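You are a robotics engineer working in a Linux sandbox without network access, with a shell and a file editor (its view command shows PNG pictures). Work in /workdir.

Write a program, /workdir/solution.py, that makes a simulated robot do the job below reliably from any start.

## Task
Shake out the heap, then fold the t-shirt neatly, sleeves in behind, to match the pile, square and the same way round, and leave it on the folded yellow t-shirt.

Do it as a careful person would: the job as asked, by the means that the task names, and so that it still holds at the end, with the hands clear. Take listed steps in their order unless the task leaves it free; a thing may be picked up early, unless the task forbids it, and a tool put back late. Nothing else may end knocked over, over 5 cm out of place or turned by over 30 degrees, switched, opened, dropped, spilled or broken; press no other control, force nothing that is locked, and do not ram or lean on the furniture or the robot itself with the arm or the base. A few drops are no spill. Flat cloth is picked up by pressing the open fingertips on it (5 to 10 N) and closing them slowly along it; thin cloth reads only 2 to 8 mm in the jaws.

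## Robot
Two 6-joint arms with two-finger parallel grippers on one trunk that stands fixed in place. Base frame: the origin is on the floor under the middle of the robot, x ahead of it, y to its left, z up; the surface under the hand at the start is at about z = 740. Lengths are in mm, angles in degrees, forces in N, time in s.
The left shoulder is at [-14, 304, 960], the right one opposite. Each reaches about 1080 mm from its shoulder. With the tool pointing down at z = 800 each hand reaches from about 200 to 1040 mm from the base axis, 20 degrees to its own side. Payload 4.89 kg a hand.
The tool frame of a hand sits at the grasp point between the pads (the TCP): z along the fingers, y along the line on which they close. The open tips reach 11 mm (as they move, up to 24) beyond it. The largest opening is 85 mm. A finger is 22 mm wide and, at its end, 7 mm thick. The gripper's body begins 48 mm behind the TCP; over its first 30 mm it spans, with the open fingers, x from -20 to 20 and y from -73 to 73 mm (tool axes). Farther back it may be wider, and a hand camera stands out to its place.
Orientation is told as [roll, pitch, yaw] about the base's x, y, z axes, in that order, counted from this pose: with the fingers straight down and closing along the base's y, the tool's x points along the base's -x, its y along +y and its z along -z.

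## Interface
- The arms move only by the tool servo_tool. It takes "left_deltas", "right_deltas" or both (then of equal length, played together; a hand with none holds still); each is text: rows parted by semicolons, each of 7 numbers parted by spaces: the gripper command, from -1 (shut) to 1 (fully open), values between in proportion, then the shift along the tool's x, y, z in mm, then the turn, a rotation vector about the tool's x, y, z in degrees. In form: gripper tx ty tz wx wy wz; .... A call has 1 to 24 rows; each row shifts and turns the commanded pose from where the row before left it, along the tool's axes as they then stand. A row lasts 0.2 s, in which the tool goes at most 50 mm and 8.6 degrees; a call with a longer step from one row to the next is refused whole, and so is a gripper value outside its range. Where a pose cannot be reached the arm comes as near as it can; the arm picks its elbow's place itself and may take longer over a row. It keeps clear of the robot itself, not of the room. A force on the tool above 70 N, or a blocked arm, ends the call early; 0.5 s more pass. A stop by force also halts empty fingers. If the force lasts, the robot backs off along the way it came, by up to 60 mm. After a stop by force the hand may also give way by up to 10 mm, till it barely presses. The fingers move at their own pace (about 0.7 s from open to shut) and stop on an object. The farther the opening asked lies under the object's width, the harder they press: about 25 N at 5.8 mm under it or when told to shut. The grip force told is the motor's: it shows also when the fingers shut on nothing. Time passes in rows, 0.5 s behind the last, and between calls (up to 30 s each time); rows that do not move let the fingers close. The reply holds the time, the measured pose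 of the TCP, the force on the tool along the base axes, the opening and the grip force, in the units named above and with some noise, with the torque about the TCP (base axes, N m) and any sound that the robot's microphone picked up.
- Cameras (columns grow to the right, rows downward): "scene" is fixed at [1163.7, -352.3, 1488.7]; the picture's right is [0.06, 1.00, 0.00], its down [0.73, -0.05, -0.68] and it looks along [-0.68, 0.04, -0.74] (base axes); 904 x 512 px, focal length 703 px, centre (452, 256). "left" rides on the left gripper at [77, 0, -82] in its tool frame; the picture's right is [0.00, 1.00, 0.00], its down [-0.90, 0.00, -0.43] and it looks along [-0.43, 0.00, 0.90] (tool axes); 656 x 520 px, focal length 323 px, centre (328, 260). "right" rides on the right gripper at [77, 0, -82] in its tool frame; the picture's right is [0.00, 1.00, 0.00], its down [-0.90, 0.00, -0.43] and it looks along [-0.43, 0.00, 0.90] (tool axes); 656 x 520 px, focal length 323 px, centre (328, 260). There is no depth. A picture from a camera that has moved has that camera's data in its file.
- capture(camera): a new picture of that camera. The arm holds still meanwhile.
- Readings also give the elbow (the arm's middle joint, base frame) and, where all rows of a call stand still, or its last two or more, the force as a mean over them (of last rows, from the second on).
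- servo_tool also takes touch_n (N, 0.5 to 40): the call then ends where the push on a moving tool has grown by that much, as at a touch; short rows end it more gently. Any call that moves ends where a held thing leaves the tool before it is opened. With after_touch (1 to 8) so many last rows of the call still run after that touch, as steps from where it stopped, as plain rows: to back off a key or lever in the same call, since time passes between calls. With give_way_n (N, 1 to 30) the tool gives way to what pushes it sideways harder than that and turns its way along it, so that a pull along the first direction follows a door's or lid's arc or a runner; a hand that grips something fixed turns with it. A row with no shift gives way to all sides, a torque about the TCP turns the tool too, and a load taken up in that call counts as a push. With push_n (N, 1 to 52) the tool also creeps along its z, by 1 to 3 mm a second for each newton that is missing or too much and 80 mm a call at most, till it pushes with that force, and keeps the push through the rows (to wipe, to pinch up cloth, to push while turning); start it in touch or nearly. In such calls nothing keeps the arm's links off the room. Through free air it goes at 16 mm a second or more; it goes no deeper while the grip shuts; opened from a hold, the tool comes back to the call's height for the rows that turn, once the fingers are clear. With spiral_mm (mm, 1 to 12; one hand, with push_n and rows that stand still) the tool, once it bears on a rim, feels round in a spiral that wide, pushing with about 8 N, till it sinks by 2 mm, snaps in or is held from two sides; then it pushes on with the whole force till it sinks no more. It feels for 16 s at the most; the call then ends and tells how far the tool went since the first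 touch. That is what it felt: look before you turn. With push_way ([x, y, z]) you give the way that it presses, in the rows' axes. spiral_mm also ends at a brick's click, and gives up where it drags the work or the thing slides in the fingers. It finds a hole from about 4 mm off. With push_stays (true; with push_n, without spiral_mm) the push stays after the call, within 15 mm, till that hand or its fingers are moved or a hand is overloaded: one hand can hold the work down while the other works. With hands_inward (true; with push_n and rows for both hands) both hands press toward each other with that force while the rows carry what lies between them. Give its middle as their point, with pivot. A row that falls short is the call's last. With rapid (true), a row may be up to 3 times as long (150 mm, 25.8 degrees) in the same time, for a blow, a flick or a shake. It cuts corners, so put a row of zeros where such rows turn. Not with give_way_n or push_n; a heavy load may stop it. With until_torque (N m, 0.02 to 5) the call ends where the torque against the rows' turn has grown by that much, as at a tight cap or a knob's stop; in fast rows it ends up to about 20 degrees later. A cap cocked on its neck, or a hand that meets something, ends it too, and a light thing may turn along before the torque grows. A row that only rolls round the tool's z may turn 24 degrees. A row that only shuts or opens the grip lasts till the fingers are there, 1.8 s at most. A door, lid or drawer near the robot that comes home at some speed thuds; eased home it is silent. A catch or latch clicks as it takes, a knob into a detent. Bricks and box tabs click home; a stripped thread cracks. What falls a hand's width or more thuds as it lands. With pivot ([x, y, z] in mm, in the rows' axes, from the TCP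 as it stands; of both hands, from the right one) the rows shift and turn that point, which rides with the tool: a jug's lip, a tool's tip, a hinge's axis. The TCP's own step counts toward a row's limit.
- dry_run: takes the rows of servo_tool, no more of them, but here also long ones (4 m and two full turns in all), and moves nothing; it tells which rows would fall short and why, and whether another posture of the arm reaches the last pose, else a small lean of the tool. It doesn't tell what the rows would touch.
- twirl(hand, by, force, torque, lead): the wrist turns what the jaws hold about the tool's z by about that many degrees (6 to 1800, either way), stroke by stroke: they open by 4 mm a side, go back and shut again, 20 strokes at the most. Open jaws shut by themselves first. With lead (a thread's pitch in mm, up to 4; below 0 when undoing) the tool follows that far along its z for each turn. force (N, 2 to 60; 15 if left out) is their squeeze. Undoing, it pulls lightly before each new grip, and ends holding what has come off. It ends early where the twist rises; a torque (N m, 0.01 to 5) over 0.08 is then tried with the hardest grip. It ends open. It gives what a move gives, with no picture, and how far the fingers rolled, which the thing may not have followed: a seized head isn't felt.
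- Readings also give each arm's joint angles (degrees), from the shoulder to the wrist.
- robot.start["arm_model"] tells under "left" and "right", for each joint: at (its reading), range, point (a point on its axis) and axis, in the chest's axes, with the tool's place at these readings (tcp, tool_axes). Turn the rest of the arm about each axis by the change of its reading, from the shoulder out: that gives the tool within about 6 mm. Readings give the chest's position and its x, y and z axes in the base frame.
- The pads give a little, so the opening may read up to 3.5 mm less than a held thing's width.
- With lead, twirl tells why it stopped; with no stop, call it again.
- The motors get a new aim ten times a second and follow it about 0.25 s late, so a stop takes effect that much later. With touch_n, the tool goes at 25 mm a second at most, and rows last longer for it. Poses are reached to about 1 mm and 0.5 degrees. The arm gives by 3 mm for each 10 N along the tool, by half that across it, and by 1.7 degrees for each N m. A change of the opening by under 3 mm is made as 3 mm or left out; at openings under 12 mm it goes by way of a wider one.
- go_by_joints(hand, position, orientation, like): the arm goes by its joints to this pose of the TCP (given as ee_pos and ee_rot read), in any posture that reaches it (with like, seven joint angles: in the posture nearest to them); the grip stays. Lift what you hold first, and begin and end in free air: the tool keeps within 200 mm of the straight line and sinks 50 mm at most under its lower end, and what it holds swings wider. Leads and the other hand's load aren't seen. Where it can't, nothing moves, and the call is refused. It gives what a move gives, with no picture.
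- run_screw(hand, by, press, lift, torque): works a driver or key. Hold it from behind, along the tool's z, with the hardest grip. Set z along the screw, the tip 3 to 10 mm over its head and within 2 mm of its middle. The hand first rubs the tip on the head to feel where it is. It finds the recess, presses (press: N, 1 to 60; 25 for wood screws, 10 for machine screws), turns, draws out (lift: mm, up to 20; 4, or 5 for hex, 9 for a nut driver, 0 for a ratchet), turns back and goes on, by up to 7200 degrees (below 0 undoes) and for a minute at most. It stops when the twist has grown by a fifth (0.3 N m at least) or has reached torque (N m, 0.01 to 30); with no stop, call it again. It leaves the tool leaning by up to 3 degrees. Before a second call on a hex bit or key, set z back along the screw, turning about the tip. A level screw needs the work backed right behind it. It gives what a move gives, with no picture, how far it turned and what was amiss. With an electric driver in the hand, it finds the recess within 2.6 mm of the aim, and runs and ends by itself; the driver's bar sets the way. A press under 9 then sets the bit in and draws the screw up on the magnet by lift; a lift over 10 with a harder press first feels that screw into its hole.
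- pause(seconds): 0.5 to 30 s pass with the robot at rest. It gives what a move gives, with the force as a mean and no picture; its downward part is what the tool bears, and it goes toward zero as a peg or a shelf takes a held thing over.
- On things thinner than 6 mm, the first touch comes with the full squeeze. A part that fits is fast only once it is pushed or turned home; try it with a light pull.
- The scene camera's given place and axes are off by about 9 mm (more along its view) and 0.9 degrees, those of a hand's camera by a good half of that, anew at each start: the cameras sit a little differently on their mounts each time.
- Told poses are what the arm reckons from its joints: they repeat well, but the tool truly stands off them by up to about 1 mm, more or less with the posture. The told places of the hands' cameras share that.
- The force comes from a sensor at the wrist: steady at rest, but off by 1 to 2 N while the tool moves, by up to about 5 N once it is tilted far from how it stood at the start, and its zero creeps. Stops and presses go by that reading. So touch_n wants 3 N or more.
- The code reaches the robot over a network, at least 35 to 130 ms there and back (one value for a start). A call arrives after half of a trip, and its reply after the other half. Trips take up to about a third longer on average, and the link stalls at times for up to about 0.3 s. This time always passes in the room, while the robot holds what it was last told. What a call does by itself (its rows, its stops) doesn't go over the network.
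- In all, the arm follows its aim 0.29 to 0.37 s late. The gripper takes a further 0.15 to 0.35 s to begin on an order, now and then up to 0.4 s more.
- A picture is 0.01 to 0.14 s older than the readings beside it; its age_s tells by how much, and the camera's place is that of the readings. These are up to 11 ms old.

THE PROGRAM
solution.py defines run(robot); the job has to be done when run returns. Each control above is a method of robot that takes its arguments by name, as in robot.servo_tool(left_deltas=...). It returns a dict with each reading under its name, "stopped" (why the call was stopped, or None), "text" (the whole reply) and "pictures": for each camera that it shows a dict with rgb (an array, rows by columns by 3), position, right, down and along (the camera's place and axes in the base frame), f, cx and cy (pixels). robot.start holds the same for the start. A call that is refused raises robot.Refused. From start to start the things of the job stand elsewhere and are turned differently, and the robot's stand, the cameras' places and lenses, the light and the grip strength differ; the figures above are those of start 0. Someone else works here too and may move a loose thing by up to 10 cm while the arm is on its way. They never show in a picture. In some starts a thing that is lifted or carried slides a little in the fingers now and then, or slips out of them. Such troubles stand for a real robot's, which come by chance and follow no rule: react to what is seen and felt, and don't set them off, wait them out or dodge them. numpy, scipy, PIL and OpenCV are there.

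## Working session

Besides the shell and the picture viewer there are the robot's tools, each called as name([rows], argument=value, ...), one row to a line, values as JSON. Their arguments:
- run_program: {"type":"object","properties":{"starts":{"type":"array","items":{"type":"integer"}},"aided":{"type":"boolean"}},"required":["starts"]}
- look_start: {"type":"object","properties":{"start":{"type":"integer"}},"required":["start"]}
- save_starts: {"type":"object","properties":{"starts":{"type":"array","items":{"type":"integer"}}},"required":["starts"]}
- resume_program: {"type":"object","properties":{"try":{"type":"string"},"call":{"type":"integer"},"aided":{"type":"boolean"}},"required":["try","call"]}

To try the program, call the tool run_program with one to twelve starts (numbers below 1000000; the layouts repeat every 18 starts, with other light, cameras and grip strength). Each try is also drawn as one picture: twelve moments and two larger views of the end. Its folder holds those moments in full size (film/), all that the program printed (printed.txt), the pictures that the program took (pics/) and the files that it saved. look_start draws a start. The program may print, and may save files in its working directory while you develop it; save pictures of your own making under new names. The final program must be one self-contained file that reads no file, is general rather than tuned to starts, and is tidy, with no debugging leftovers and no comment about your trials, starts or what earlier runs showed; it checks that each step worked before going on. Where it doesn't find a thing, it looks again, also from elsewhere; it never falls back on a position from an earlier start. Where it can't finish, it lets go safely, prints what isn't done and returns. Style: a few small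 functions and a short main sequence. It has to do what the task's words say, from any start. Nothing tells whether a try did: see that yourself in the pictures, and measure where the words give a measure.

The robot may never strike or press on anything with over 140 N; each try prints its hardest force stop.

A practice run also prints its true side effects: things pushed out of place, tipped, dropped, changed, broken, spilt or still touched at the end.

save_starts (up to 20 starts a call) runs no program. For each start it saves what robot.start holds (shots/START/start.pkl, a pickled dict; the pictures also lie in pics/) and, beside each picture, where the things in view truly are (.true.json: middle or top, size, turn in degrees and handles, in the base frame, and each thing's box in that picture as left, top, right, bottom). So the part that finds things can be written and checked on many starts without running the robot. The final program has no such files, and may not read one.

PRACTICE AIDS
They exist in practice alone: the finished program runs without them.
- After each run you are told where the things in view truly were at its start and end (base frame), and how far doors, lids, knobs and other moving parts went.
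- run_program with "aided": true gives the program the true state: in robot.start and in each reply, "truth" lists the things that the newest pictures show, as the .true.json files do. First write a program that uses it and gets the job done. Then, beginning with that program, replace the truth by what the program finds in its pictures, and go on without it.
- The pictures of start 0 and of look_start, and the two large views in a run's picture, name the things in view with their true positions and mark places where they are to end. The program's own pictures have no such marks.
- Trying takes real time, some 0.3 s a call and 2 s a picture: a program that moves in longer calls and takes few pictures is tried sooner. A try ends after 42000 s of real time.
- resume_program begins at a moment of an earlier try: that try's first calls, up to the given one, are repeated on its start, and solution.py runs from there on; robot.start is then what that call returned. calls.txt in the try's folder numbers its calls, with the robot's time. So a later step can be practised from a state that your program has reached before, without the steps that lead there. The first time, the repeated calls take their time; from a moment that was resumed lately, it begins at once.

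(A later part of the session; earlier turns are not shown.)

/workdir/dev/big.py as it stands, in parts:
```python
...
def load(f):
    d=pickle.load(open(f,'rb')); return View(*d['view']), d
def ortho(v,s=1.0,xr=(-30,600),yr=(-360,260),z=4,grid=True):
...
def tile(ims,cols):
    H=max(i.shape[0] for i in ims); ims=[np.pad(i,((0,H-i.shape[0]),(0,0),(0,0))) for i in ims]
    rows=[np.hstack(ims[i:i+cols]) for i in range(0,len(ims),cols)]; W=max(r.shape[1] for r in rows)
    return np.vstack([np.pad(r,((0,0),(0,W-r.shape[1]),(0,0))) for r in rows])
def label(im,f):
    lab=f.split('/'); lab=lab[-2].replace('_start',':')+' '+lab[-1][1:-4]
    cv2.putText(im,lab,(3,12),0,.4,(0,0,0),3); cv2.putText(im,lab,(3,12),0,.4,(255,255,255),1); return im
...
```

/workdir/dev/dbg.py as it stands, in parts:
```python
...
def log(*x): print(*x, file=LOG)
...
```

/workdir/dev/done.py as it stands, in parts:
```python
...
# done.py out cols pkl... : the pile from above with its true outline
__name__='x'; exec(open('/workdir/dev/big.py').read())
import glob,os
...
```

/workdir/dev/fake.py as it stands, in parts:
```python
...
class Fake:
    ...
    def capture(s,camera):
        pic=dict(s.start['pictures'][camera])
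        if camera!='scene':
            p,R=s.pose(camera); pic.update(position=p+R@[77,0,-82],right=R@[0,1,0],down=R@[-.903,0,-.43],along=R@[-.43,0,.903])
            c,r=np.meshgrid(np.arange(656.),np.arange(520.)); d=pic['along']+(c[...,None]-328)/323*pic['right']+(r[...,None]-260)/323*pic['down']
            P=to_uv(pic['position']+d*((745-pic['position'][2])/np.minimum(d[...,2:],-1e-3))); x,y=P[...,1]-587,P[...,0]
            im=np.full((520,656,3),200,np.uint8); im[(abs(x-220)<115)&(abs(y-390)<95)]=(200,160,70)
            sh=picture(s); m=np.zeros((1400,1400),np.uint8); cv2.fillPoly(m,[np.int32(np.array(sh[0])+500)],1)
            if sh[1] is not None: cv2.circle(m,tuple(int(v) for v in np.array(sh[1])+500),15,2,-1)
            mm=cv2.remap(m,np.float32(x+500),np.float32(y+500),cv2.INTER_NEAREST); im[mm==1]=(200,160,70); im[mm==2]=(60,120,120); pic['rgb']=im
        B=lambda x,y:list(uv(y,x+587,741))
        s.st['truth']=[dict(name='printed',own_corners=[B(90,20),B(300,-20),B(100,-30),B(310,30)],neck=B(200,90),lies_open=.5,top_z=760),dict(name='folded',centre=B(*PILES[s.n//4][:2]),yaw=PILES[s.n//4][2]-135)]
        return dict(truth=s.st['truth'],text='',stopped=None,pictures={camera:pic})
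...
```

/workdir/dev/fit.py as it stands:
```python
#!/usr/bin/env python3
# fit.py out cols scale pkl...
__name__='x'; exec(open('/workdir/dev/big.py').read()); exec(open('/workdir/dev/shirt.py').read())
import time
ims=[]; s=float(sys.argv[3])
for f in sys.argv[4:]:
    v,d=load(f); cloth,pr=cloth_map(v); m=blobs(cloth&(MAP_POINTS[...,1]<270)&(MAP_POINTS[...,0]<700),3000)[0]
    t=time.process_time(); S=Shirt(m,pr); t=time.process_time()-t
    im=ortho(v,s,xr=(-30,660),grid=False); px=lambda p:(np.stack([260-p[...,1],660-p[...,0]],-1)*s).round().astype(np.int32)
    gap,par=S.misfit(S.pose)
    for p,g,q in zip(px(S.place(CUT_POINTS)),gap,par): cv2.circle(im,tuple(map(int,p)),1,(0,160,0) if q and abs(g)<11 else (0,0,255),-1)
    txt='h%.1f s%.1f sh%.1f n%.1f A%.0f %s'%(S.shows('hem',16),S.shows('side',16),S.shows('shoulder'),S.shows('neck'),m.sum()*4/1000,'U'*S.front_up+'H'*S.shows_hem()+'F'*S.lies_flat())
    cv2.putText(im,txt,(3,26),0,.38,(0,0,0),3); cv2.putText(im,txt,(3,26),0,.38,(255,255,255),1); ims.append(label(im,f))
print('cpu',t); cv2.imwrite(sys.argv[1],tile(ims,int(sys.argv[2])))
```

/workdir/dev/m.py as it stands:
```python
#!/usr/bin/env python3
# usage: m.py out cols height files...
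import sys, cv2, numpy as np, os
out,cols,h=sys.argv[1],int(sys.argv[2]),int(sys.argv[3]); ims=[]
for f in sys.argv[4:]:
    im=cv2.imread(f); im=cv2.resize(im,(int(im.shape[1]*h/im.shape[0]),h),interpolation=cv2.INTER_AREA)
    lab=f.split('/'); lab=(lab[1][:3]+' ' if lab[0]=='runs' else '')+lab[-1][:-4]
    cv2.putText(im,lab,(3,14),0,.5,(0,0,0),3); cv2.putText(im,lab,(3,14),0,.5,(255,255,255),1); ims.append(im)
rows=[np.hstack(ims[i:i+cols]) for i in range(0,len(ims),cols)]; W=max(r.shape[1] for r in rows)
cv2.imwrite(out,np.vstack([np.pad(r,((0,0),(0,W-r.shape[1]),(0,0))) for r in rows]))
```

View /workdir/dev/v.png

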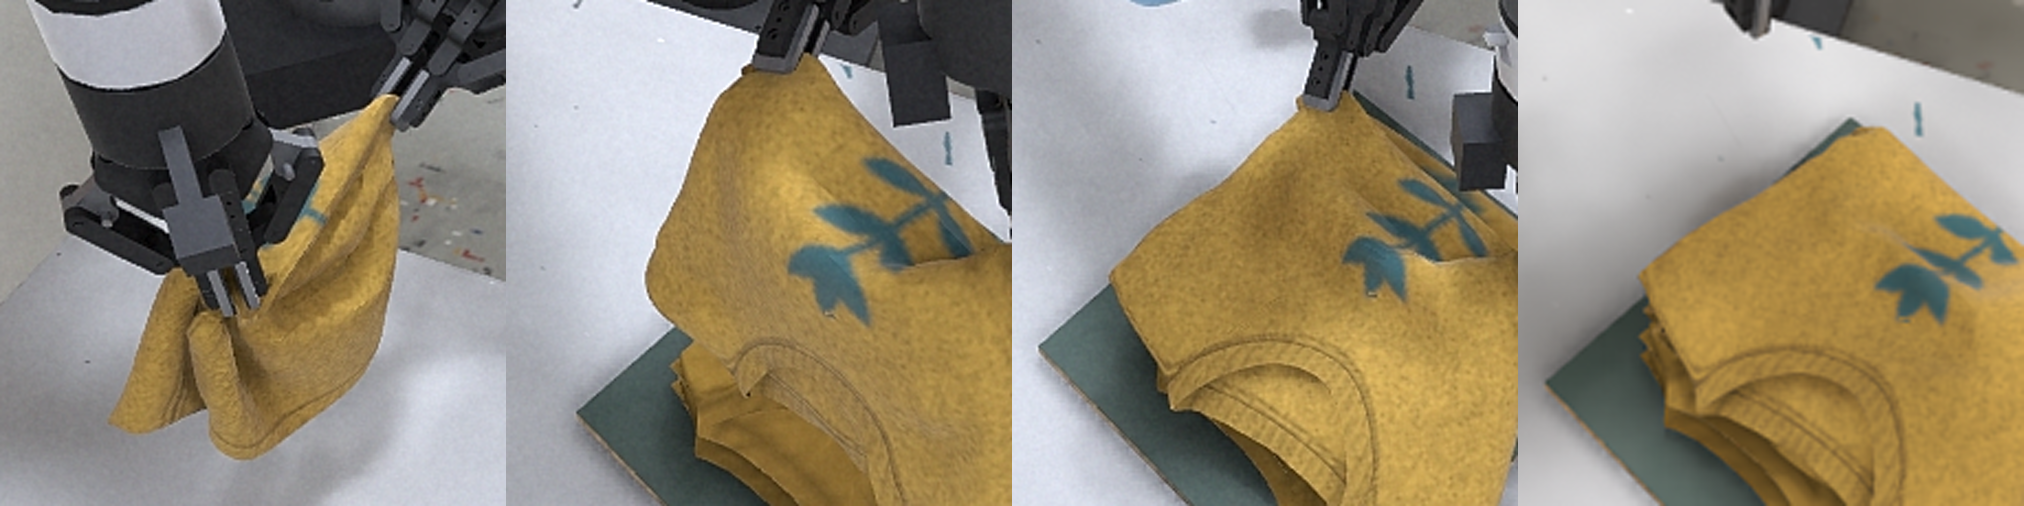

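```bash
cd /workdir && python3 - <<'E'
import glob,re,os
out=[]
for r in sorted(glob.glob('runs/01[24]_start*')):
    L=open(r+'/log.txt').read().split('\n'); films={int(re.search(r'_(\d+)s',f).group(1)):f for f in glob.glob(r+'/film/*.png')}
    for i,l in enumerate(L):
        m=re.match(r'taut (\d+).*t=([\d.]+)',l)
        if m and 260<int(m.group(1))<330:
            t=float(m.group(2)); e=[float(re.search(r't=([\d.]+)',x).group(1)) for x in L[i:] if x.startswith('laid')][:1]
            for k,f in films.items():
                if e and t-3<k<e[0]+.5: print(f,round(k-t,1),round(e[0]-t,1)); out.append(f)
            print('   ',r,L[i+1][:150])
open('/tmp/fl','w').write(' '.join(out))
E
python3 dev/m.py dev/v.png 3 400 $(cat /tmp/fl)
```

```text
    runs/012_start1       TRUE hem [[446.0, 28.0, 448.0], [132.0, 91.0, 426.0]] slv [[105.0, 107.0, 115.0], [447.0, 50.0, 123.0]] neck [274.0, 102.0, 61.0] open 0.13 top 
    runs/012_start3       TRUE hem [[444.0, 34.0, 437.0], [137.0, 119.0, 436.0]] slv [[95.0, 111.0, 137.0], [425.0, 54.0, 121.0]] neck [246.0, 102.0, 69.0] open 0.12 top 
    runs/012_start5       TRUE hem [[404.0, 74.0, 423.0], [135.0, 120.0, 434.0]] slv [[168.0, 126.0, 103.0], [399.0, 45.0, 192.0]] neck [396.0, 98.0, 101.0] open 0.14 top
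runs/012_start7/film/08_156s.png 1.8 6.1
    runs/012_start7       TRUE hem [[449.0, 25.0, 453.0], [155.0, 98.0, 401.0]] slv [[101.0, 88.0, 160.0], [425.0, 36.0, 134.0]] neck [237.0, 99.0, 94.0] open 0.14 top 45
    runs/014_start0       TRUE hem [[59.0, -42.0, 444.0], [368.0, -96.0, 442.0]] slv [[351.0, -111.0, 115.0], [31.0, -86.0, 138.0]] neck [189.0, -62.0, 57.0] open 0.13 to
    runs/014_start3       TRUE hem [[69.0, -57.0, 436.0], [361.0, -93.0, 435.0]] slv [[373.0, -100.0, 111.0], [39.0, -59.0, 119.0]] neck [221.0, -71.0, 47.0] open 0.13 to
    runs/014_start5       TRUE hem [[416.0, 71.0, 448.0], [108.0, 115.0, 438.0]] slv [[86.0, 110.0, 117.0], [416.0, 82.0, 111.0]] neck [225.0, 129.0, 55.0] open 0.13 top 
    runs/014_start6       TRUE hem [[411.0, 74.0, 434.0], [104.0, 125.0, 439.0]] slv [[82.0, 110.0, 109.0], [428.0, 81.0, 123.0]] neck [235.0, 141.0, 57.0] open 0.14 top 
runs/014_start7/film/08_213s.png 0.1 6.3
    runs/014_start7       TRUE hem [[423.0, 73.0, 444.0], [100.0, 126.0, 433.0]] slv [[87.0, 107.0, 107.0], [425.0, 71.0, 120.0]] neck [250.0, 127.0, 47.0] open 0.13 top 
```

View /workdir/dev/v.png

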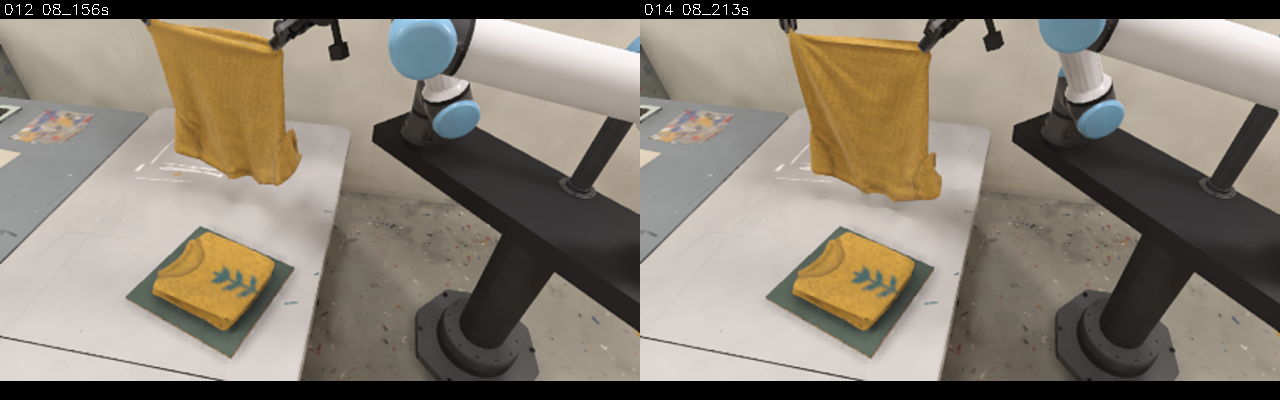

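```bash
cd /workdir && cat > /tmp/slv.py <<'E'
import sys; sys.argv=['x']; __name__='x'; exec(open('/workdir/dev/big.py').read()); exec(open('/workdir/dev/shirt.py').read())
ims=[]
for f in ['runs/014_start6/k105_10_look.pkl','runs/014_start6/k133_13_sleeve.pkl','runs/014_start7/k195_15_look.pkl','runs/014_start7/k225_18_hem.pkl','runs/014_start5/k173_15_look.pkl','runs/014_start5/k224_19_sleeve.pkl']:
    v,d=load(f); o,ax=d['frame']; t=[t for t in d['truth'] if 'printed' in t['name']][0]
    for p in t['own_corners'][2:]:
        c=((np.array(p)-o)@ax); h=75; im=ortho(v,2.0,(c[0]-h,c[0]+h),(c[1]-h,c[1]+h),8,False)[:300,:300].copy(); cv2.circle(im,(150,150),3,(255,0,0),1); cv2.putText(im,'z%.0f'%c[2],(3,290),0,.5,(255,0,0),1); ims.append(label(im,f))
cv2.imwrite('dev/v.png',tile(ims[0::4]+ims[1::4]+ims[2::4]+ims[3::4],6))
E
python3 /tmp/slv.py
```

```text
(no output)
```

View /workdir/dev/v.png

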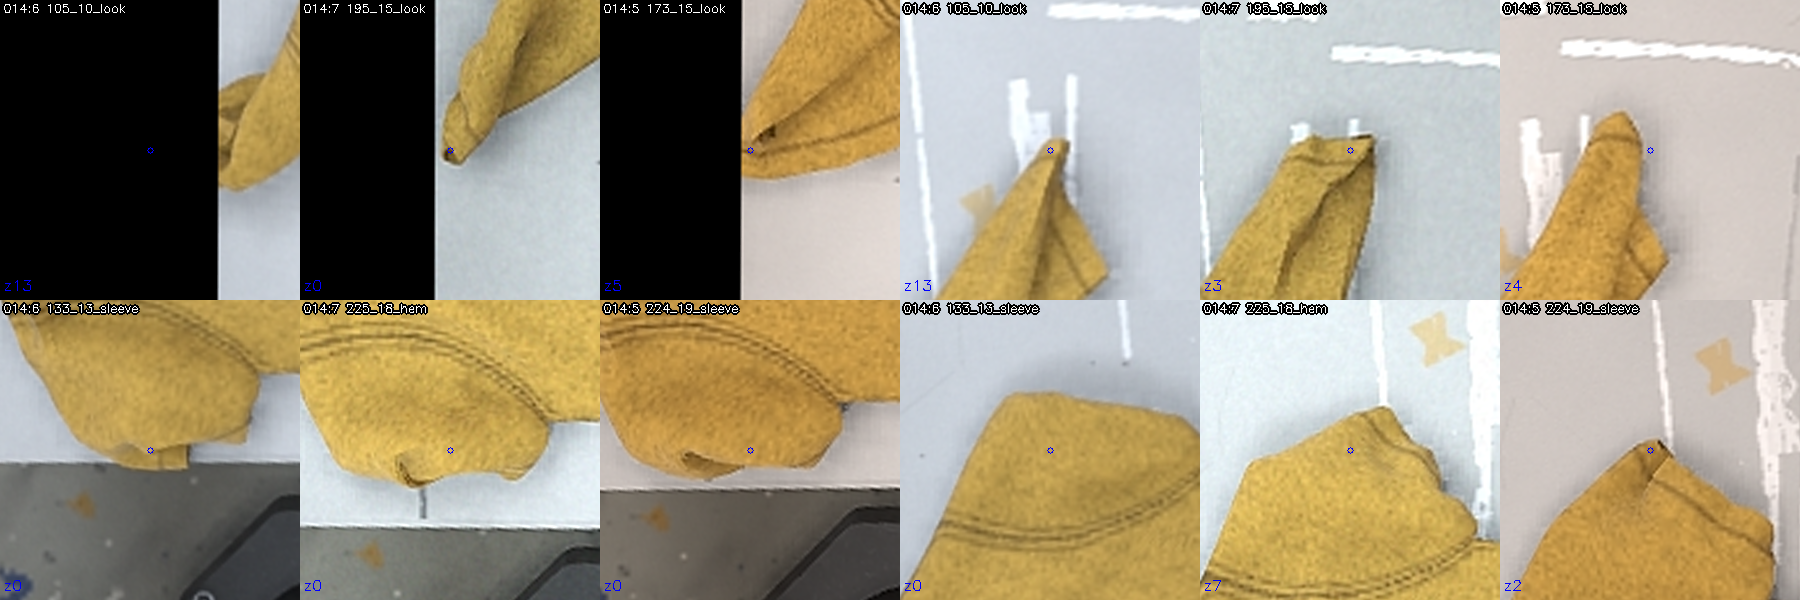

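```bash
cd /workdir && f() { for t in "${@:2}"; do ls runs/014_start$1/k${t}*.pkl | tail -1; done; }; python3 dev/fit.py dev/v.png 6 0.47 $(f 0 158 185 212; f 3 199 228; f 2 135; f 1 04 08 20; f 4 04 07 22) 2>&1 | tail -3; ls runs/014_start[1-4]/*look.pkl | sed 's#runs/014_start##; s/_look.pkl//' | tr '\n' ' '
```

```text
cpu 0.14612208999999998
1/k008_04 1/k029_05 1/k048_06 1/k079_08 1/k108_10 1/k123_12 1/k152_14 1/k170_15 1/k202_17 2/k009_04 2/k033_05 2/k054_06 2/k083_08 2/k106_09 2/k138_11 2/k168_13 2/k186_14 2/k214_16 3/k007_04 3/k027_05 3/k044_06 3/k074_08 3/k098_10 3/k120_11 3/k139_12 3/k171_14 3/k199_16 3/k228_18 4/k007_04 4/k026_05 4/k046_06 4/k078_08 4/k105_10 4/k118_12 4/k169_15 4/k189_16 4/k220_18 ls: cannot access 'runs/014_start2/k135*.pkl': No such file or directory
ls: cannot access 'runs/014_start1/k08*.pkl': No such file or directory
```

View /workdir/dev/v.png

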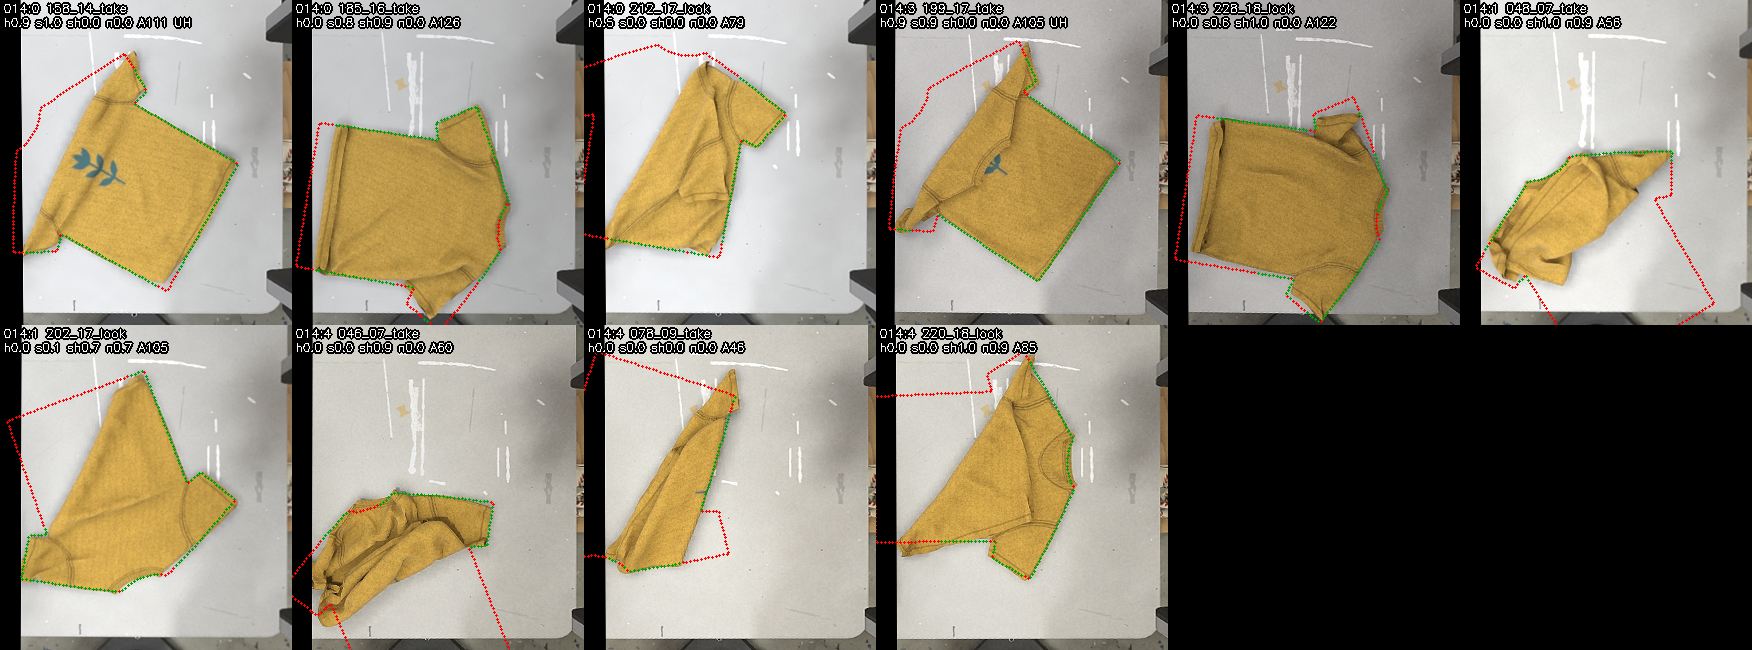

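```bash
cd /workdir && wc -l dev/*.py && cat dev/core.py
```

```text
    25 dev/big.py
    20 dev/coll.py
   265 dev/core.py
    15 dev/crop.py
    47 dev/dbg.py
    11 dev/done.py
    11 dev/e1.py
    23 dev/e2.py
    11 dev/e3.py
    67 dev/fake.py
    14 dev/fit.py
    20 dev/fk2.py
     9 dev/guard.py
     2 dev/keys.py
     1 dev/keys_out.py
    46 dev/kin.py
    67 dev/lib0.py
    10 dev/m.py
    10 dev/mk.py
    19 dev/mont.py
   118 dev/p1.py
   179 dev/p2.py
   435 dev/p3.py
     9 dev/sc.py
    16 dev/seq.py
   148 dev/shirt.py
    13 dev/t1.py
    15 dev/t2.py
     9 dev/t3.py
    22 dev/t4.py
    20 dev/t5.py
    25 dev/t6.py
     8 dev/t7.py
    23 dev/top.py
    15 dev/x0.py
    27 dev/x1.py
    61 dev/x2.py
  1836 total
import cv2
import numpy as np
from scipy import ndimage
from scipy.optimize import least_squares
from scipy.spatial.transform import Rotation

HANDS = ("left", "right")
DOWN = np.diag([-1.0, 1.0, -1.0])
UP = np.array([0.0, 0.0, 1.0])
OPEN, SHUT = 85.0, 0.0


class Trouble(Exception):
    """A step did not work."""


def unit(v):
    v = np.asarray(v, float)
    return v / max(np.linalg.norm(v), 1e-9)


def heading(v):
    return float(np.degrees(np.arctan2(v[1], v[0])))


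def way(angle):
    return np.array([np.cos(np.radians(angle)), np.sin(np.radians(angle))])


def wrap(angle, period=360.0):
    return (angle + period / 2) % period - period / 2


def at(xy, z):
    return np.array([xy[0], xy[1], z], float)


def turn_z(angle):
    return Rotation.from_euler("z", angle, degrees=True).as_matrix()


def tool(yaw, tilt=0.0, toward=None):
    """Fingers down and turned by yaw, then their tips swung by tilt toward a heading."""
    c, s = way(yaw if toward is None else toward)
    swing = Rotation.from_rotvec(tilt * np.array([s, -c, 0.0]), degrees=True).as_matrix()
    return swing @ turn_z(yaw) @ DOWN


def yaw_of(rotation):
    return wrap(heading(rotation[:, 1]) - 90)


def spin_between(start, end):
    """The turn from one rotation of the tool to another, the way round that the wrist can go."""
    spin = Rotation.from_matrix(start.T @ end).as_rotvec(degrees=True)
    change = yaw_of(end) - yaw_of(start)
    return spin - 360 * unit(spin) if abs(change) > 120 and change * (start @ spin)[2] < 0 else spin


def tip_reach(opening):
    """How far the fingertips stand beyond the TCP at this opening."""
    return 57.15 * np.sqrt(1 - ((opening / 2 - 5.1) / 57.15) ** 2) - 32.6


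class View:
    """A picture with its camera's pose."""

    def __init__(self, rgb, origin, axes, f, centre):
        self.rgb, self.origin, self.axes, self.f, self.centre = rgb, origin, axes, f, centre

    def project(self, points):
        local = (np.asarray(points, float) - self.origin) @ self.axes
        return self.centre + self.f * local[..., :2] / np.maximum(local[..., 2:], 1.0)

    def rays(self, pixels):
        flat = (np.asarray(pixels, float) - self.centre) / self.f
        return np.concatenate([flat, np.ones_like(flat[..., :1])], -1) @ self.axes.T

    def on_level(self, pixels, z):
        rays = self.rays(pixels)
        return (self.origin + rays * (z - self.origin[2]) / np.minimum(rays[..., 2:], -1e-3))[..., :2]


class Arms:
    """The robot, seen in the table's frame: x from its near edge inward, y to the left, z up from its top."""

    def __init__(self, robot):
        self.robot, self.state = robot, dict(robot.start)
        self.origin, self.axes = np.zeros(3), np.eye(3)
        self.opening = {h: (self.width(h) if self.width(h) > 15 else SHUT) for h in HANDS}
        self.wide = True
        self.mount = {h: np.zeros(6) for h in HANDS}

    def local(self, point):
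        return (np.asarray(point, float) - self.origin) @ self.axes

    def pos(self, hand):
        return self.local(self.state[hand + "_ee_pos"])

    def rot(self, hand):
        return self.axes.T @ Rotation.from_euler("xyz", self.state[hand + "_ee_rot"], degrees=True).as_matrix() @ DOWN

    def yaw(self, hand):
        return yaw_of(self.rot(hand))

    def force(self, hand):
        return np.asarray(self.state[hand + "_contact_force"], float) @ self.axes

    def width(self, hand):
        return float(self.state[hand + "_grip_width"])

    def base(self, hand):
        return self.local(np.add(self.robot.start["chest position"], ARM_BASE[hand]))

    def look(self, camera):
        reply = self.robot.capture(camera=camera)
        self.state.update(reply)
        return self.view(reply["pictures"][camera], camera)

    def view(self, picture, camera):
        axes = self.axes.T @ np.array([picture["right"], picture["down"], picture["along"]], float).T
        error = self.mount.get(camera, np.zeros(6))
        return View(picture["rgb"], self.local(picture["position"]) + axes @ error[:3],
                    axes @ Rotation.from_rotvec(error[3:], degrees=True).as_matrix(),
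                    picture["f"], np.array([picture["cx"], picture["cy"]]) - 0.5)

    def rows(self, stops, step):
        """The rows of straight legs. A stop maps a hand to (position, rotation, opening); None keeps what was."""
        hands = [h for h in HANDS if any(h in stop for stop in stops)]
        now = {h: (self.pos(h), self.rot(h), self.opening[h]) for h in hands}
        rows = {h: [] for h in hands}
        for stop in stops:
            goal = {h: [old if new is None else new for new, old in zip((*stop.get(h, ()), None, None, None), now[h])]
                    for h in hands}
            shift = {h: goal[h][0] - now[h][0] for h in hands}
            spin = {h: spin_between(now[h][1], goal[h][1]) for h in hands}
            pace = stop.get("step", step)
            need = max(max(np.linalg.norm(shift[h]) / pace, np.linalg.norm(spin[h]) / max(8.0, pace / 6.0)) for h in hands)
            count = max(stop.get("rows", 1), int(np.ceil(need)))
            for h in hands:
                for k in range(count):
                    axes = now[h][1] @ Rotation.from_rotvec(spin[h] * k / count, degrees=True).as_matrix()
                    rows[h].append((np.clip(goal[h][2] / 42.5 - 1, -1, 1), *(shift[h] @ axes / count), *(spin[h] / count)))
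            now = goal
        return {h: np.array(rows[h]) for h in hands}

    def go(self, *stops, step=45.0, **options):
        """Play the legs; tells why the robot stopped early, if it did."""
        rows = self.rows(stops, step)
        if any(np.linalg.norm(r[:, 1:4], axis=1).max() > 49.9 or np.linalg.norm(r[:, 4:], axis=1).max() > 8.5
               for r in rows.values()):
            options["rapid"] = True
        for first in range(0, max(map(len, rows.values())), 24):
            part = {h: r[first:first + 24] for h, r in rows.items()}
            self.state.update(self.robot.servo_tool(**{h + "_deltas": as_text(r) for h, r in part.items()}, **options))
            self.opening.update({h: (r[-1, 0] + 1) * 42.5 for h, r in part.items()})
            if self.state["stopped"]:
                return self.state["stopped"]
            if "out of reach" in self.state["text"]:
                return "a pose was out of reach"
        return None

    def must(self, *stops, **options):
        reason = self.go(*stops, **options)
        if reason:
            raise Trouble(reason)

    def can(self, *stops):
        """Would the arms get through these legs?"""
        rows = self.rows([{h: stop[h] for h in HANDS if h in stop} for stop in stops], 140.0)
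        return "fall short" not in self.robot.dry_run(**{h + "_deltas": as_text(r[:24]) for h, r in rows.items()})["text"]

    def move(self, hand, position=None, rotation=None, opening=None, **options):
        return self.go({hand: (position, rotation, opening)}, **options)

    def reaches(self, hand, point, rotation):
        """Is this pose within the arm's length?"""
        wrist = point - WRIST_DROP * rotation[:, 2] - self.base(hand)
        radius = max(np.linalg.norm(wrist[:2]), WRIST_SIDE + 1)
        ahead = way(heading(wrist) + WRIST_HAND[hand] * np.degrees(np.arcsin(WRIST_SIDE / radius)))
        link = WRIST_OUT * unit([-rotation[2, 2], rotation[:2, 2] @ ahead])
        return np.hypot(wrist[:2] @ ahead - link[0], wrist[2] - link[1]) <= ARM_SPAN[hand]

    def toward(self, hand, point):
        """The heading in which the fingers lean; the left wrist keeps away from the right shoulder."""
        outward = heading(np.asarray(point)[:2] - self.base(hand)[:2])
        return outward - (np.interp(point[1], (-150, 0, 150), (30, 24, 0)) if hand == "left" and self.wide else 0)

    def lean(self, hand, point, yaw=None):
        """The least tilt of the fingers with which the arm reaches this point."""
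        toward = self.toward(hand, point)
        radius = np.linalg.norm(point[:2] - self.base(hand)[:2])
        least = np.interp(point[1], (-30, 100), (42, 24)) if hand == "left" else np.interp(radius, (280, 370), (-20, 0))
        most = np.interp(point[2], (20, 400), (54, 80))
        return next((tilt for tilt in np.arange(least, most, 2.0)
                     if self.reaches(hand, point, tool(toward if yaw is None else yaw, tilt, toward))), most)

    def pose(self, hand, point, yaw=None):
        toward = self.toward(hand, point)
        return point, tool(toward if yaw is None else yaw, self.lean(hand, point, yaw), toward)


def as_text(rows):
    return "; ".join(" ".join("%.3f" % x for x in row) for row in rows)


ARM_BASE = {"left": (60.0, 420.0, 0.0), "right": (60.0, -420.0, 0.0)}
ARM_SPAN = {"left": 798.0, "right": 750.0}
WRIST_SIDE, WRIST_OUT, WRIST_DROP = 127.0, 100.0, 242.0
WRIST_HAND = {"left": 1, "right": -1}


# ---------------------------------------------------------------- seeing
CELL = 2.0
MAP_CORNER = np.array([-80.0, -380.0])
MAP_POINTS = MAP_CORNER + CELL * np.stack(np.meshgrid(np.arange(410), np.arange(540), indexing="ij"), -1)


def to_cells(points):
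    return (np.asarray(points, float) - MAP_CORNER) / CELL


def from_cells(cells):
    return np.asarray(cells, float) * CELL + MAP_CORNER


def colours(view):
    """Per pixel: is it yellow cloth, is it the teal print, is it dark."""
    r, g, b = np.moveaxis(cv2.GaussianBlur(view.rgb.astype(np.float32), (0, 0), 0.7), -1, 0) + 1
    yellow = (b < 0.66 * g) & (g > 0.62 * r) & (g < 0.97 * r) & (r > 30)
    teal = (r < 0.80 * g) & (b > 0.70 * g) & (g > 45)
    dark = (np.maximum(r, g) < 75) & ~yellow & ~teal
    return yellow, teal, dark


def flatten(view, image, z=4.0):
    """An image of this view as it lies on the map, at height z."""
    pixels = view.project(np.dstack([MAP_POINTS, np.full(MAP_POINTS.shape[:2], z)])).astype(np.float32)
    return cv2.remap(image, pixels[..., 0], pixels[..., 1], cv2.INTER_LINEAR)


def fill(polygon):
    mask = np.zeros(MAP_POINTS.shape[:2], np.uint8)
    cv2.fillPoly(mask, [np.round(to_cells(polygon)[:, ::-1]).astype(np.int32)], 1)
    return mask > 0


def blobs(mask, least_area):
    """The connected parts of a map mask, largest first."""
    labels, count = ndimage.label(mask)
    sizes = np.bincount(labels.ravel())[1:] * CELL ** 2
    return [labels == k + 1 for k in np.argsort(-sizes) if sizes[k] >= least_area]


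def cloth_map(view, z=4.0):
    """Map masks of the yellow cloth (with its print) and of the print alone."""
    yellow, teal, _ = (flatten(view, m.astype(np.float32), z) > 0.5 for m in colours(view))
    cloth = ndimage.binary_opening(ndimage.binary_closing(yellow, iterations=2), iterations=2)
    cloth = ndimage.binary_fill_holes(cloth)
    return cloth, cloth & teal


def outline(mask):
    contour = max(cv2.findContours(mask.astype(np.uint8), cv2.RETR_EXTERNAL, cv2.CHAIN_APPROX_NONE)[0], key=len)
    return from_cells(contour[:, 0, ::-1])
```

```bash
cd /workdir && cat dev/shirt.py dev/keys_out.py dev/dbg.py dev/guard.py dev/b.sh
```

```text
# ---------------------------------------------------------------- the shirt's cut
# Half of its outline when flat: u across from the middle, v up from the hem; each edge has a name.
CUT = [((0, 0), "hem"), ((155, 0), "side"), ((159, 256), "sleeve"), ((195, 245), "sleeve"), ((243, 325), "arm"),
       ((132, 386), "shoulder"), ((52, 425), "neck"), ((30, 415), "neck"), ((0, 411), None)]
BODY, ARMPIT, LENGTH = 158.0, 256.0, 425.0


def cut_samples(spacing=8.0):
    """Points along the flat outline, with their outward normals and the names of their edges."""
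    points, normals, names = [], [], []
    for (start, name), (end, _) in zip(CUT, CUT[1:]):
        edge = np.subtract(end, start)
        count = int(round(np.linalg.norm(edge) / spacing))
        for side in (-1, 1):
            points += [(start + edge * (k + 0.5) / count) * (side, 1) for k in range(count)]
            normals += [unit([edge[1] * side, -edge[0]])] * count
            names += [name] * count
    return np.array(points), np.array(normals), np.array(names)


CUT_POINTS, CUT_NORMALS, CUT_NAMES = cut_samples()
CUT_WEIGHTS = np.select([CUT_NAMES == "sleeve", CUT_NAMES == "arm", np.isin(CUT_NAMES, ("neck", "shoulder"))], [0.4, 0.6, 1.5], 1.0)
CUT_POLYGON = np.array([p for p, _ in CUT] + [(-u, v) for (u, v), _ in CUT[-2:0:-1]], float)
CUT_MIDDLE = np.array([0.0, 220.0])


class Shirt:
    """The cloth on the map, with the flat cut laid over it where its edges agree best."""

    def __init__(self, mask, printed):
        self.mask, self.edge = mask, outline(mask)
        self.area, self.middle = mask.sum() * CELL ** 2, MAP_POINTS[mask].mean(0)
        self.front_up = bool((printed & mask).sum() * CELL ** 2 > 250)
        depth = CELL * (ndimage.distance_transform_edt(~mask) - ndimage.distance_transform_edt(mask))
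        self.depth = cv2.GaussianBlur(depth, (0, 0), 1.5)
        self.slope = np.gradient(self.depth, CELL)
        self.pose = max((self.refine(pose) for pose in self.guesses()), key=self.merit)
        self.up = way(self.pose[2] + 90)

    def extreme(self, direction):
        return self.edge[np.argmax(self.edge @ direction)]

    def farthest(self, point):
        return self.edge[np.argmax(np.linalg.norm(self.edge - point, axis=1))]

    def corner_near(self, point, outward):
        """The point of the outline, about here, that sticks out most this way."""
        beyond = np.maximum(np.linalg.norm(self.edge - point, axis=1) - 45, 0)
        return self.edge[np.argmax(self.edge @ outward - 2 * beyond)]

    def inward(self, tip):
        points = MAP_POINTS[self.mask]
        return unit(points[np.linalg.norm(points - tip, axis=1) < 35].mean(0) - tip)

    def guesses(self, coarse=3, reach=55):
        size = CELL * coarse
        cells = cv2.blur(self.mask.astype(np.float32), (coarse, coarse))[::coarse, ::coarse]
        kernel = np.zeros((2 * reach + 1,) * 2, np.float32)
        for sign in (-1, 1):
            spots = np.round((CUT_POINTS - CUT_MIDDLE + sign * 7 * CUT_NORMALS) / size).astype(int) + reach
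            np.add.at(kernel, tuple(spots.T), -sign * CUT_WEIGHTS)
        inside = np.round((CUT_POLYGON - CUT_MIDDLE) / size + reach).astype(np.int32)[:, ::-1]
        kernel = cv2.GaussianBlur(kernel, (0, 0), 0.9) + cv2.fillPoly(np.zeros_like(kernel), [inside], 0.025)
        found = []
        for angle in range(0, 360, 5):
            turned = cv2.warpAffine(kernel, cv2.getRotationMatrix2D((reach, reach), angle, 1.0), kernel.shape)
            _, score, _, (col, row) = cv2.minMaxLoc(cv2.filter2D(cells, -1, turned, borderType=cv2.BORDER_CONSTANT))
            found.append((score, (*from_cells([row * coarse, col * coarse]), angle)))
        peaks = [f for k, f in enumerate(found) if f[0] >= max(found[k - 1][0], found[(k + 1) % len(found)][0])]
        return [np.array(pose, float) for _, pose in sorted(peaks, reverse=True)[:5]]

    def place(self, points, pose=None):
        """From the cut's coordinates to the map."""
        pose = self.pose if pose is None else pose
        return (np.asarray(points, float) - CUT_MIDDLE) @ turn_z(pose[2])[:2, :2].T + pose[:2]

    def own(self, points):
        """From the map to the cut's coordinates."""
        return (np.asarray(points, float) - self.pose[:2]) @ turn_z(self.pose[2])[:2, :2] + CUT_MIDDLE

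    def misfit(self, pose):
        """Per sample of the cut: how far it lies outside the cloth's edge, and whether that edge runs its way."""
        cells = to_cells(self.place(CUT_POINTS, pose)).T
        gap, sx, sy = (ndimage.map_coordinates(field, cells, order=1, mode="nearest") for field in (self.depth, *self.slope))
        normals = CUT_NORMALS @ turn_z(pose[2])[:2, :2].T
        return gap, sx * normals[:, 0] + sy * normals[:, 1] > 0.7 * np.hypot(sx, sy)

    def refine(self, pose):
        gap, parallel = self.misfit(pose)
        weights = CUT_WEIGHTS * (parallel & (abs(gap) < 25))
        return least_squares(lambda p: np.r_[weights * self.misfit(p)[0], 0.05 * (p - pose)], pose,
                             loss="cauchy", f_scale=5.0, max_nfev=12).x

    def merit(self, pose):
        gap, parallel = self.misfit(pose)
        stray = (self.mask & ~fill(self.place(CUT_POLYGON, pose))).sum() * CELL ** 2
        return (CUT_WEIGHTS * parallel * np.exp(-(gap / 9) ** 2)).sum() - stray / 1000

    def shows(self, name, within=11.0, below=LENGTH):
        """The share of this edge of the cut that is an edge of the cloth, on the worse side."""
        gap, parallel = self.misfit(self.pose)
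        chosen = (CUT_NAMES == name) & (CUT_POINTS[:, 1] <= below)
        return min((parallel & (abs(gap) < within))[chosen & (CUT_POINTS[:, 0] * side > 0)].mean() for side in (-1, 1))

    def follow(self, before, after):
        """Move the cut along with the cloth, which has slid from one look to the next."""
        own = self.own(before.edge[::3])

        def gaps(pose):
            return ndimage.map_coordinates(after.depth, to_cells(self.place(own, pose)).T, order=1, mode="nearest")
        self.pose = least_squares(gaps, self.pose + (*(after.middle - before.middle), 0), loss="soft_l1", f_scale=3.0).x
        self.up = way(self.pose[2] + 90)

    def hem_corners(self):
        corners = self.place([(-BODY, 0), (BODY, 0)])
        return [self.corner_near(p, unit(p - self.place((0, BODY)))) for p in corners]

    def sleeves(self):
        """How far the cloth reaches out on each side at the sleeves."""
        u, v = self.own(self.edge).T
        return np.array([np.max(side * u * (v > 215)) for side in (-1, 1)])

    def extent(self, axis, band):
        """The cloth's least and greatest u (axis 0) or v (axis 1) within a band of the other coordinate."""
        own = self.own(self.edge)
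        return extent(own, axis, band)

    def shows_hem(self):
        return bool(self.area > 85000 and self.shows("hem", 16) >= 0.4 and self.shows("side", 16) >= 0.3)

    def shows_neck(self):
        return bool(self.area > 75000 and min(self.shows("neck"), self.shows("shoulder")) >= 0.6)

    def sleeve_tips(self):
        return [self.corner_near(self.place((side * 225, 320)), self.place((side, 0)) - self.place((0, 0))) for side in (-1, 1)]

    def lies_flat(self):
        return bool(self.area > 118000 and min(self.shows("neck"), self.shows("shoulder")) >= 0.5
                    and np.ptp(self.extent(0, (130, 220))) > 2 * BODY - 25 and np.ptp(self.extent(1, (-25, 25))) > LENGTH - 42)


def extent(points, axis, band, step=10.0):
    """The usual least and greatest coordinate of an outline along one axis, over a band of the other."""
    cuts = [points[abs(points[:, 1 - axis] - c) <= step / 2, axis] for c in np.arange(band[0], band[1] + 1, step)]
    ends = [(cut.min(), cut.max()) for cut in cuts if len(cut)]
    return np.median(ends, axis=0) if ends else np.zeros(2)
KEYS = {(1164, -352): 0, (1032, -130): 1, (741, 300): 2, (1006, -540): 3, (1053, -514): 4, (789, 331): 5, (1158, -554): 6, (931, 207): 7, (836, -784): 8, (725, -909): 9, (1143, -616): 10, (1272, -522): 11, (1213, -544): 12, (1180, -9): 13, (1224, -219): 14, (962, 271): 15, (1060, -595): 16, (1493, -104): 17}


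# ---- development only
import pickle, time
LOG = open('log.txt', 'w', buffering=1)
def log(*x): print(*x, file=LOG)
np.set_printoptions(precision=1, suppress=True)
T0 = time.time()
COUNT = [0]
def true_state(a):
    for t in a.state.get('truth', []):
        if 'printed' in t['name']:
            return t
def say(a, tag, truth=False):
    log('%-14s #%d t=%.1f wall=%.0f' % (tag, getattr(a.robot, 'n', 0), a.state['clock'], time.time() - T0), *['| %s %s F%s w%.1f' % (h[0], np.round(a.pos(h)), a.force(h), a.width(h)) for h in HANDS])
    t = true_state(a)
    if truth and t:
        log('      TRUE hem', np.round(a.local(t['own_corners'][:2])).tolist(), 'slv', np.round(a.local(t['own_corners'][2:])).tolist(), 'neck', np.round(a.local(t['neck'])).tolist(), 'open', t['lies_open'], 'top', round(t['top_z'] - a.origin[2]), {k: v for k, v in t.items() if k not in ('name','box','centre','corners','own_corners','neck','lies_open','top_z')} or '')
def keep(a, view, name, marks=(), z=4.0, lines=()):
    COUNT[0] += 1; name = 'k%03d_%02d_%s' % (a.state['clock'], COUNT[0], name); t = true_state(a)
    pickle.dump({'marks': list(marks), 'lines': list(lines), 'view': (view.rgb, view.origin, view.axes, view.f, view.centre), 'frame': (a.origin, a.axes), 'truth': a.state.get('truth'), 'pos': {h: a.pos(h) for h in HANDS}, 'rot': {h: a.rot(h) for h in HANDS}, 'clock': a.state['clock']}, open(name + '.pkl', 'wb'))
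    im = flatten(view, view.rgb, z).copy()
    for l in lines: cv2.polylines(im, [np.round(to_cells(l)[:, ::-1]).astype(np.int32)], False, (0, 0, 255), 1)
    for m in marks: cv2.circle(im, tuple(int(x) for x in to_cells(m[:2])[::-1]), 4, (255, 0, 0), 1)
    if t:
        for p, c in zip([*t['own_corners'], t['neck']], [(0, 160, 0)] * 2 + [(255, 0, 255)] * 2 + [(0, 0, 0)]):
            cv2.drawMarker(im, tuple(int(x) for x in to_cells(a.local(p)[:2])[::-1]), c, cv2.MARKER_CROSS, 7)
    cv2.imwrite(name + '.png', im[::-1, ::-1, ::-1])
def fixed_frame(a):
    a.axes = turn_z(-45.0); a.origin = a.axes @ np.array([587.0, 0, 741.0])
def lane(robot):
    p = robot.start['pictures']['scene']['position']
    return min(KEYS.items(), key=lambda k: abs(k[0][0] - p[0]) + abs(k[0][1] - p[1]))[1]
class Spy:
    def __init__(s, robot): s.r = robot; s.start = robot.start; s.Refused = robot.Refused; s.n = 0; s.t = 0
    def __getattr__(s, name):
        def call(**kw):
            s.n += 1; r = getattr(s.r, name)(**kw)
            if name == 'dry_run':
                if 'fall short' in r['text']: log('   #%d DRY' % s.n, r['text'][:300])
                return r
            extra = [l for l in r.get('text', '').split('\n') if not l.startswith(('clock', 'left_', 'right_', 'left joints', 'right joints', 'chest', 'picture')) and l.strip()]
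            rows = max([len(v.split(';')) for k, v in kw.items() if k.endswith('deltas')] + [0])
            if name != 'capture' and (r.get('stopped') or extra or r['clock'] - s.t > rows * 0.2 + 2.5):
                log('   #%d' % s.n, name, 'rows', rows, 'took %.1f' % (r['clock'] - s.t), 'STOP' if r.get('stopped') else '', str(r.get('stopped') or '')[:200], ' / '.join(extra)[:300])
            s.t = r.get('clock', s.t); return r
        return call


_run = run
def run(robot):
    import traceback
    try:
        _run(robot)
    except Exception as e:
        log(traceback.format_exc()); print('EXC', repr(e)[:150])
#!/bin/bash
cd /workdir; cat "${@}" > solution.py; python3 -c "import ast;ast.parse(open('solution.py').read())"; date
```

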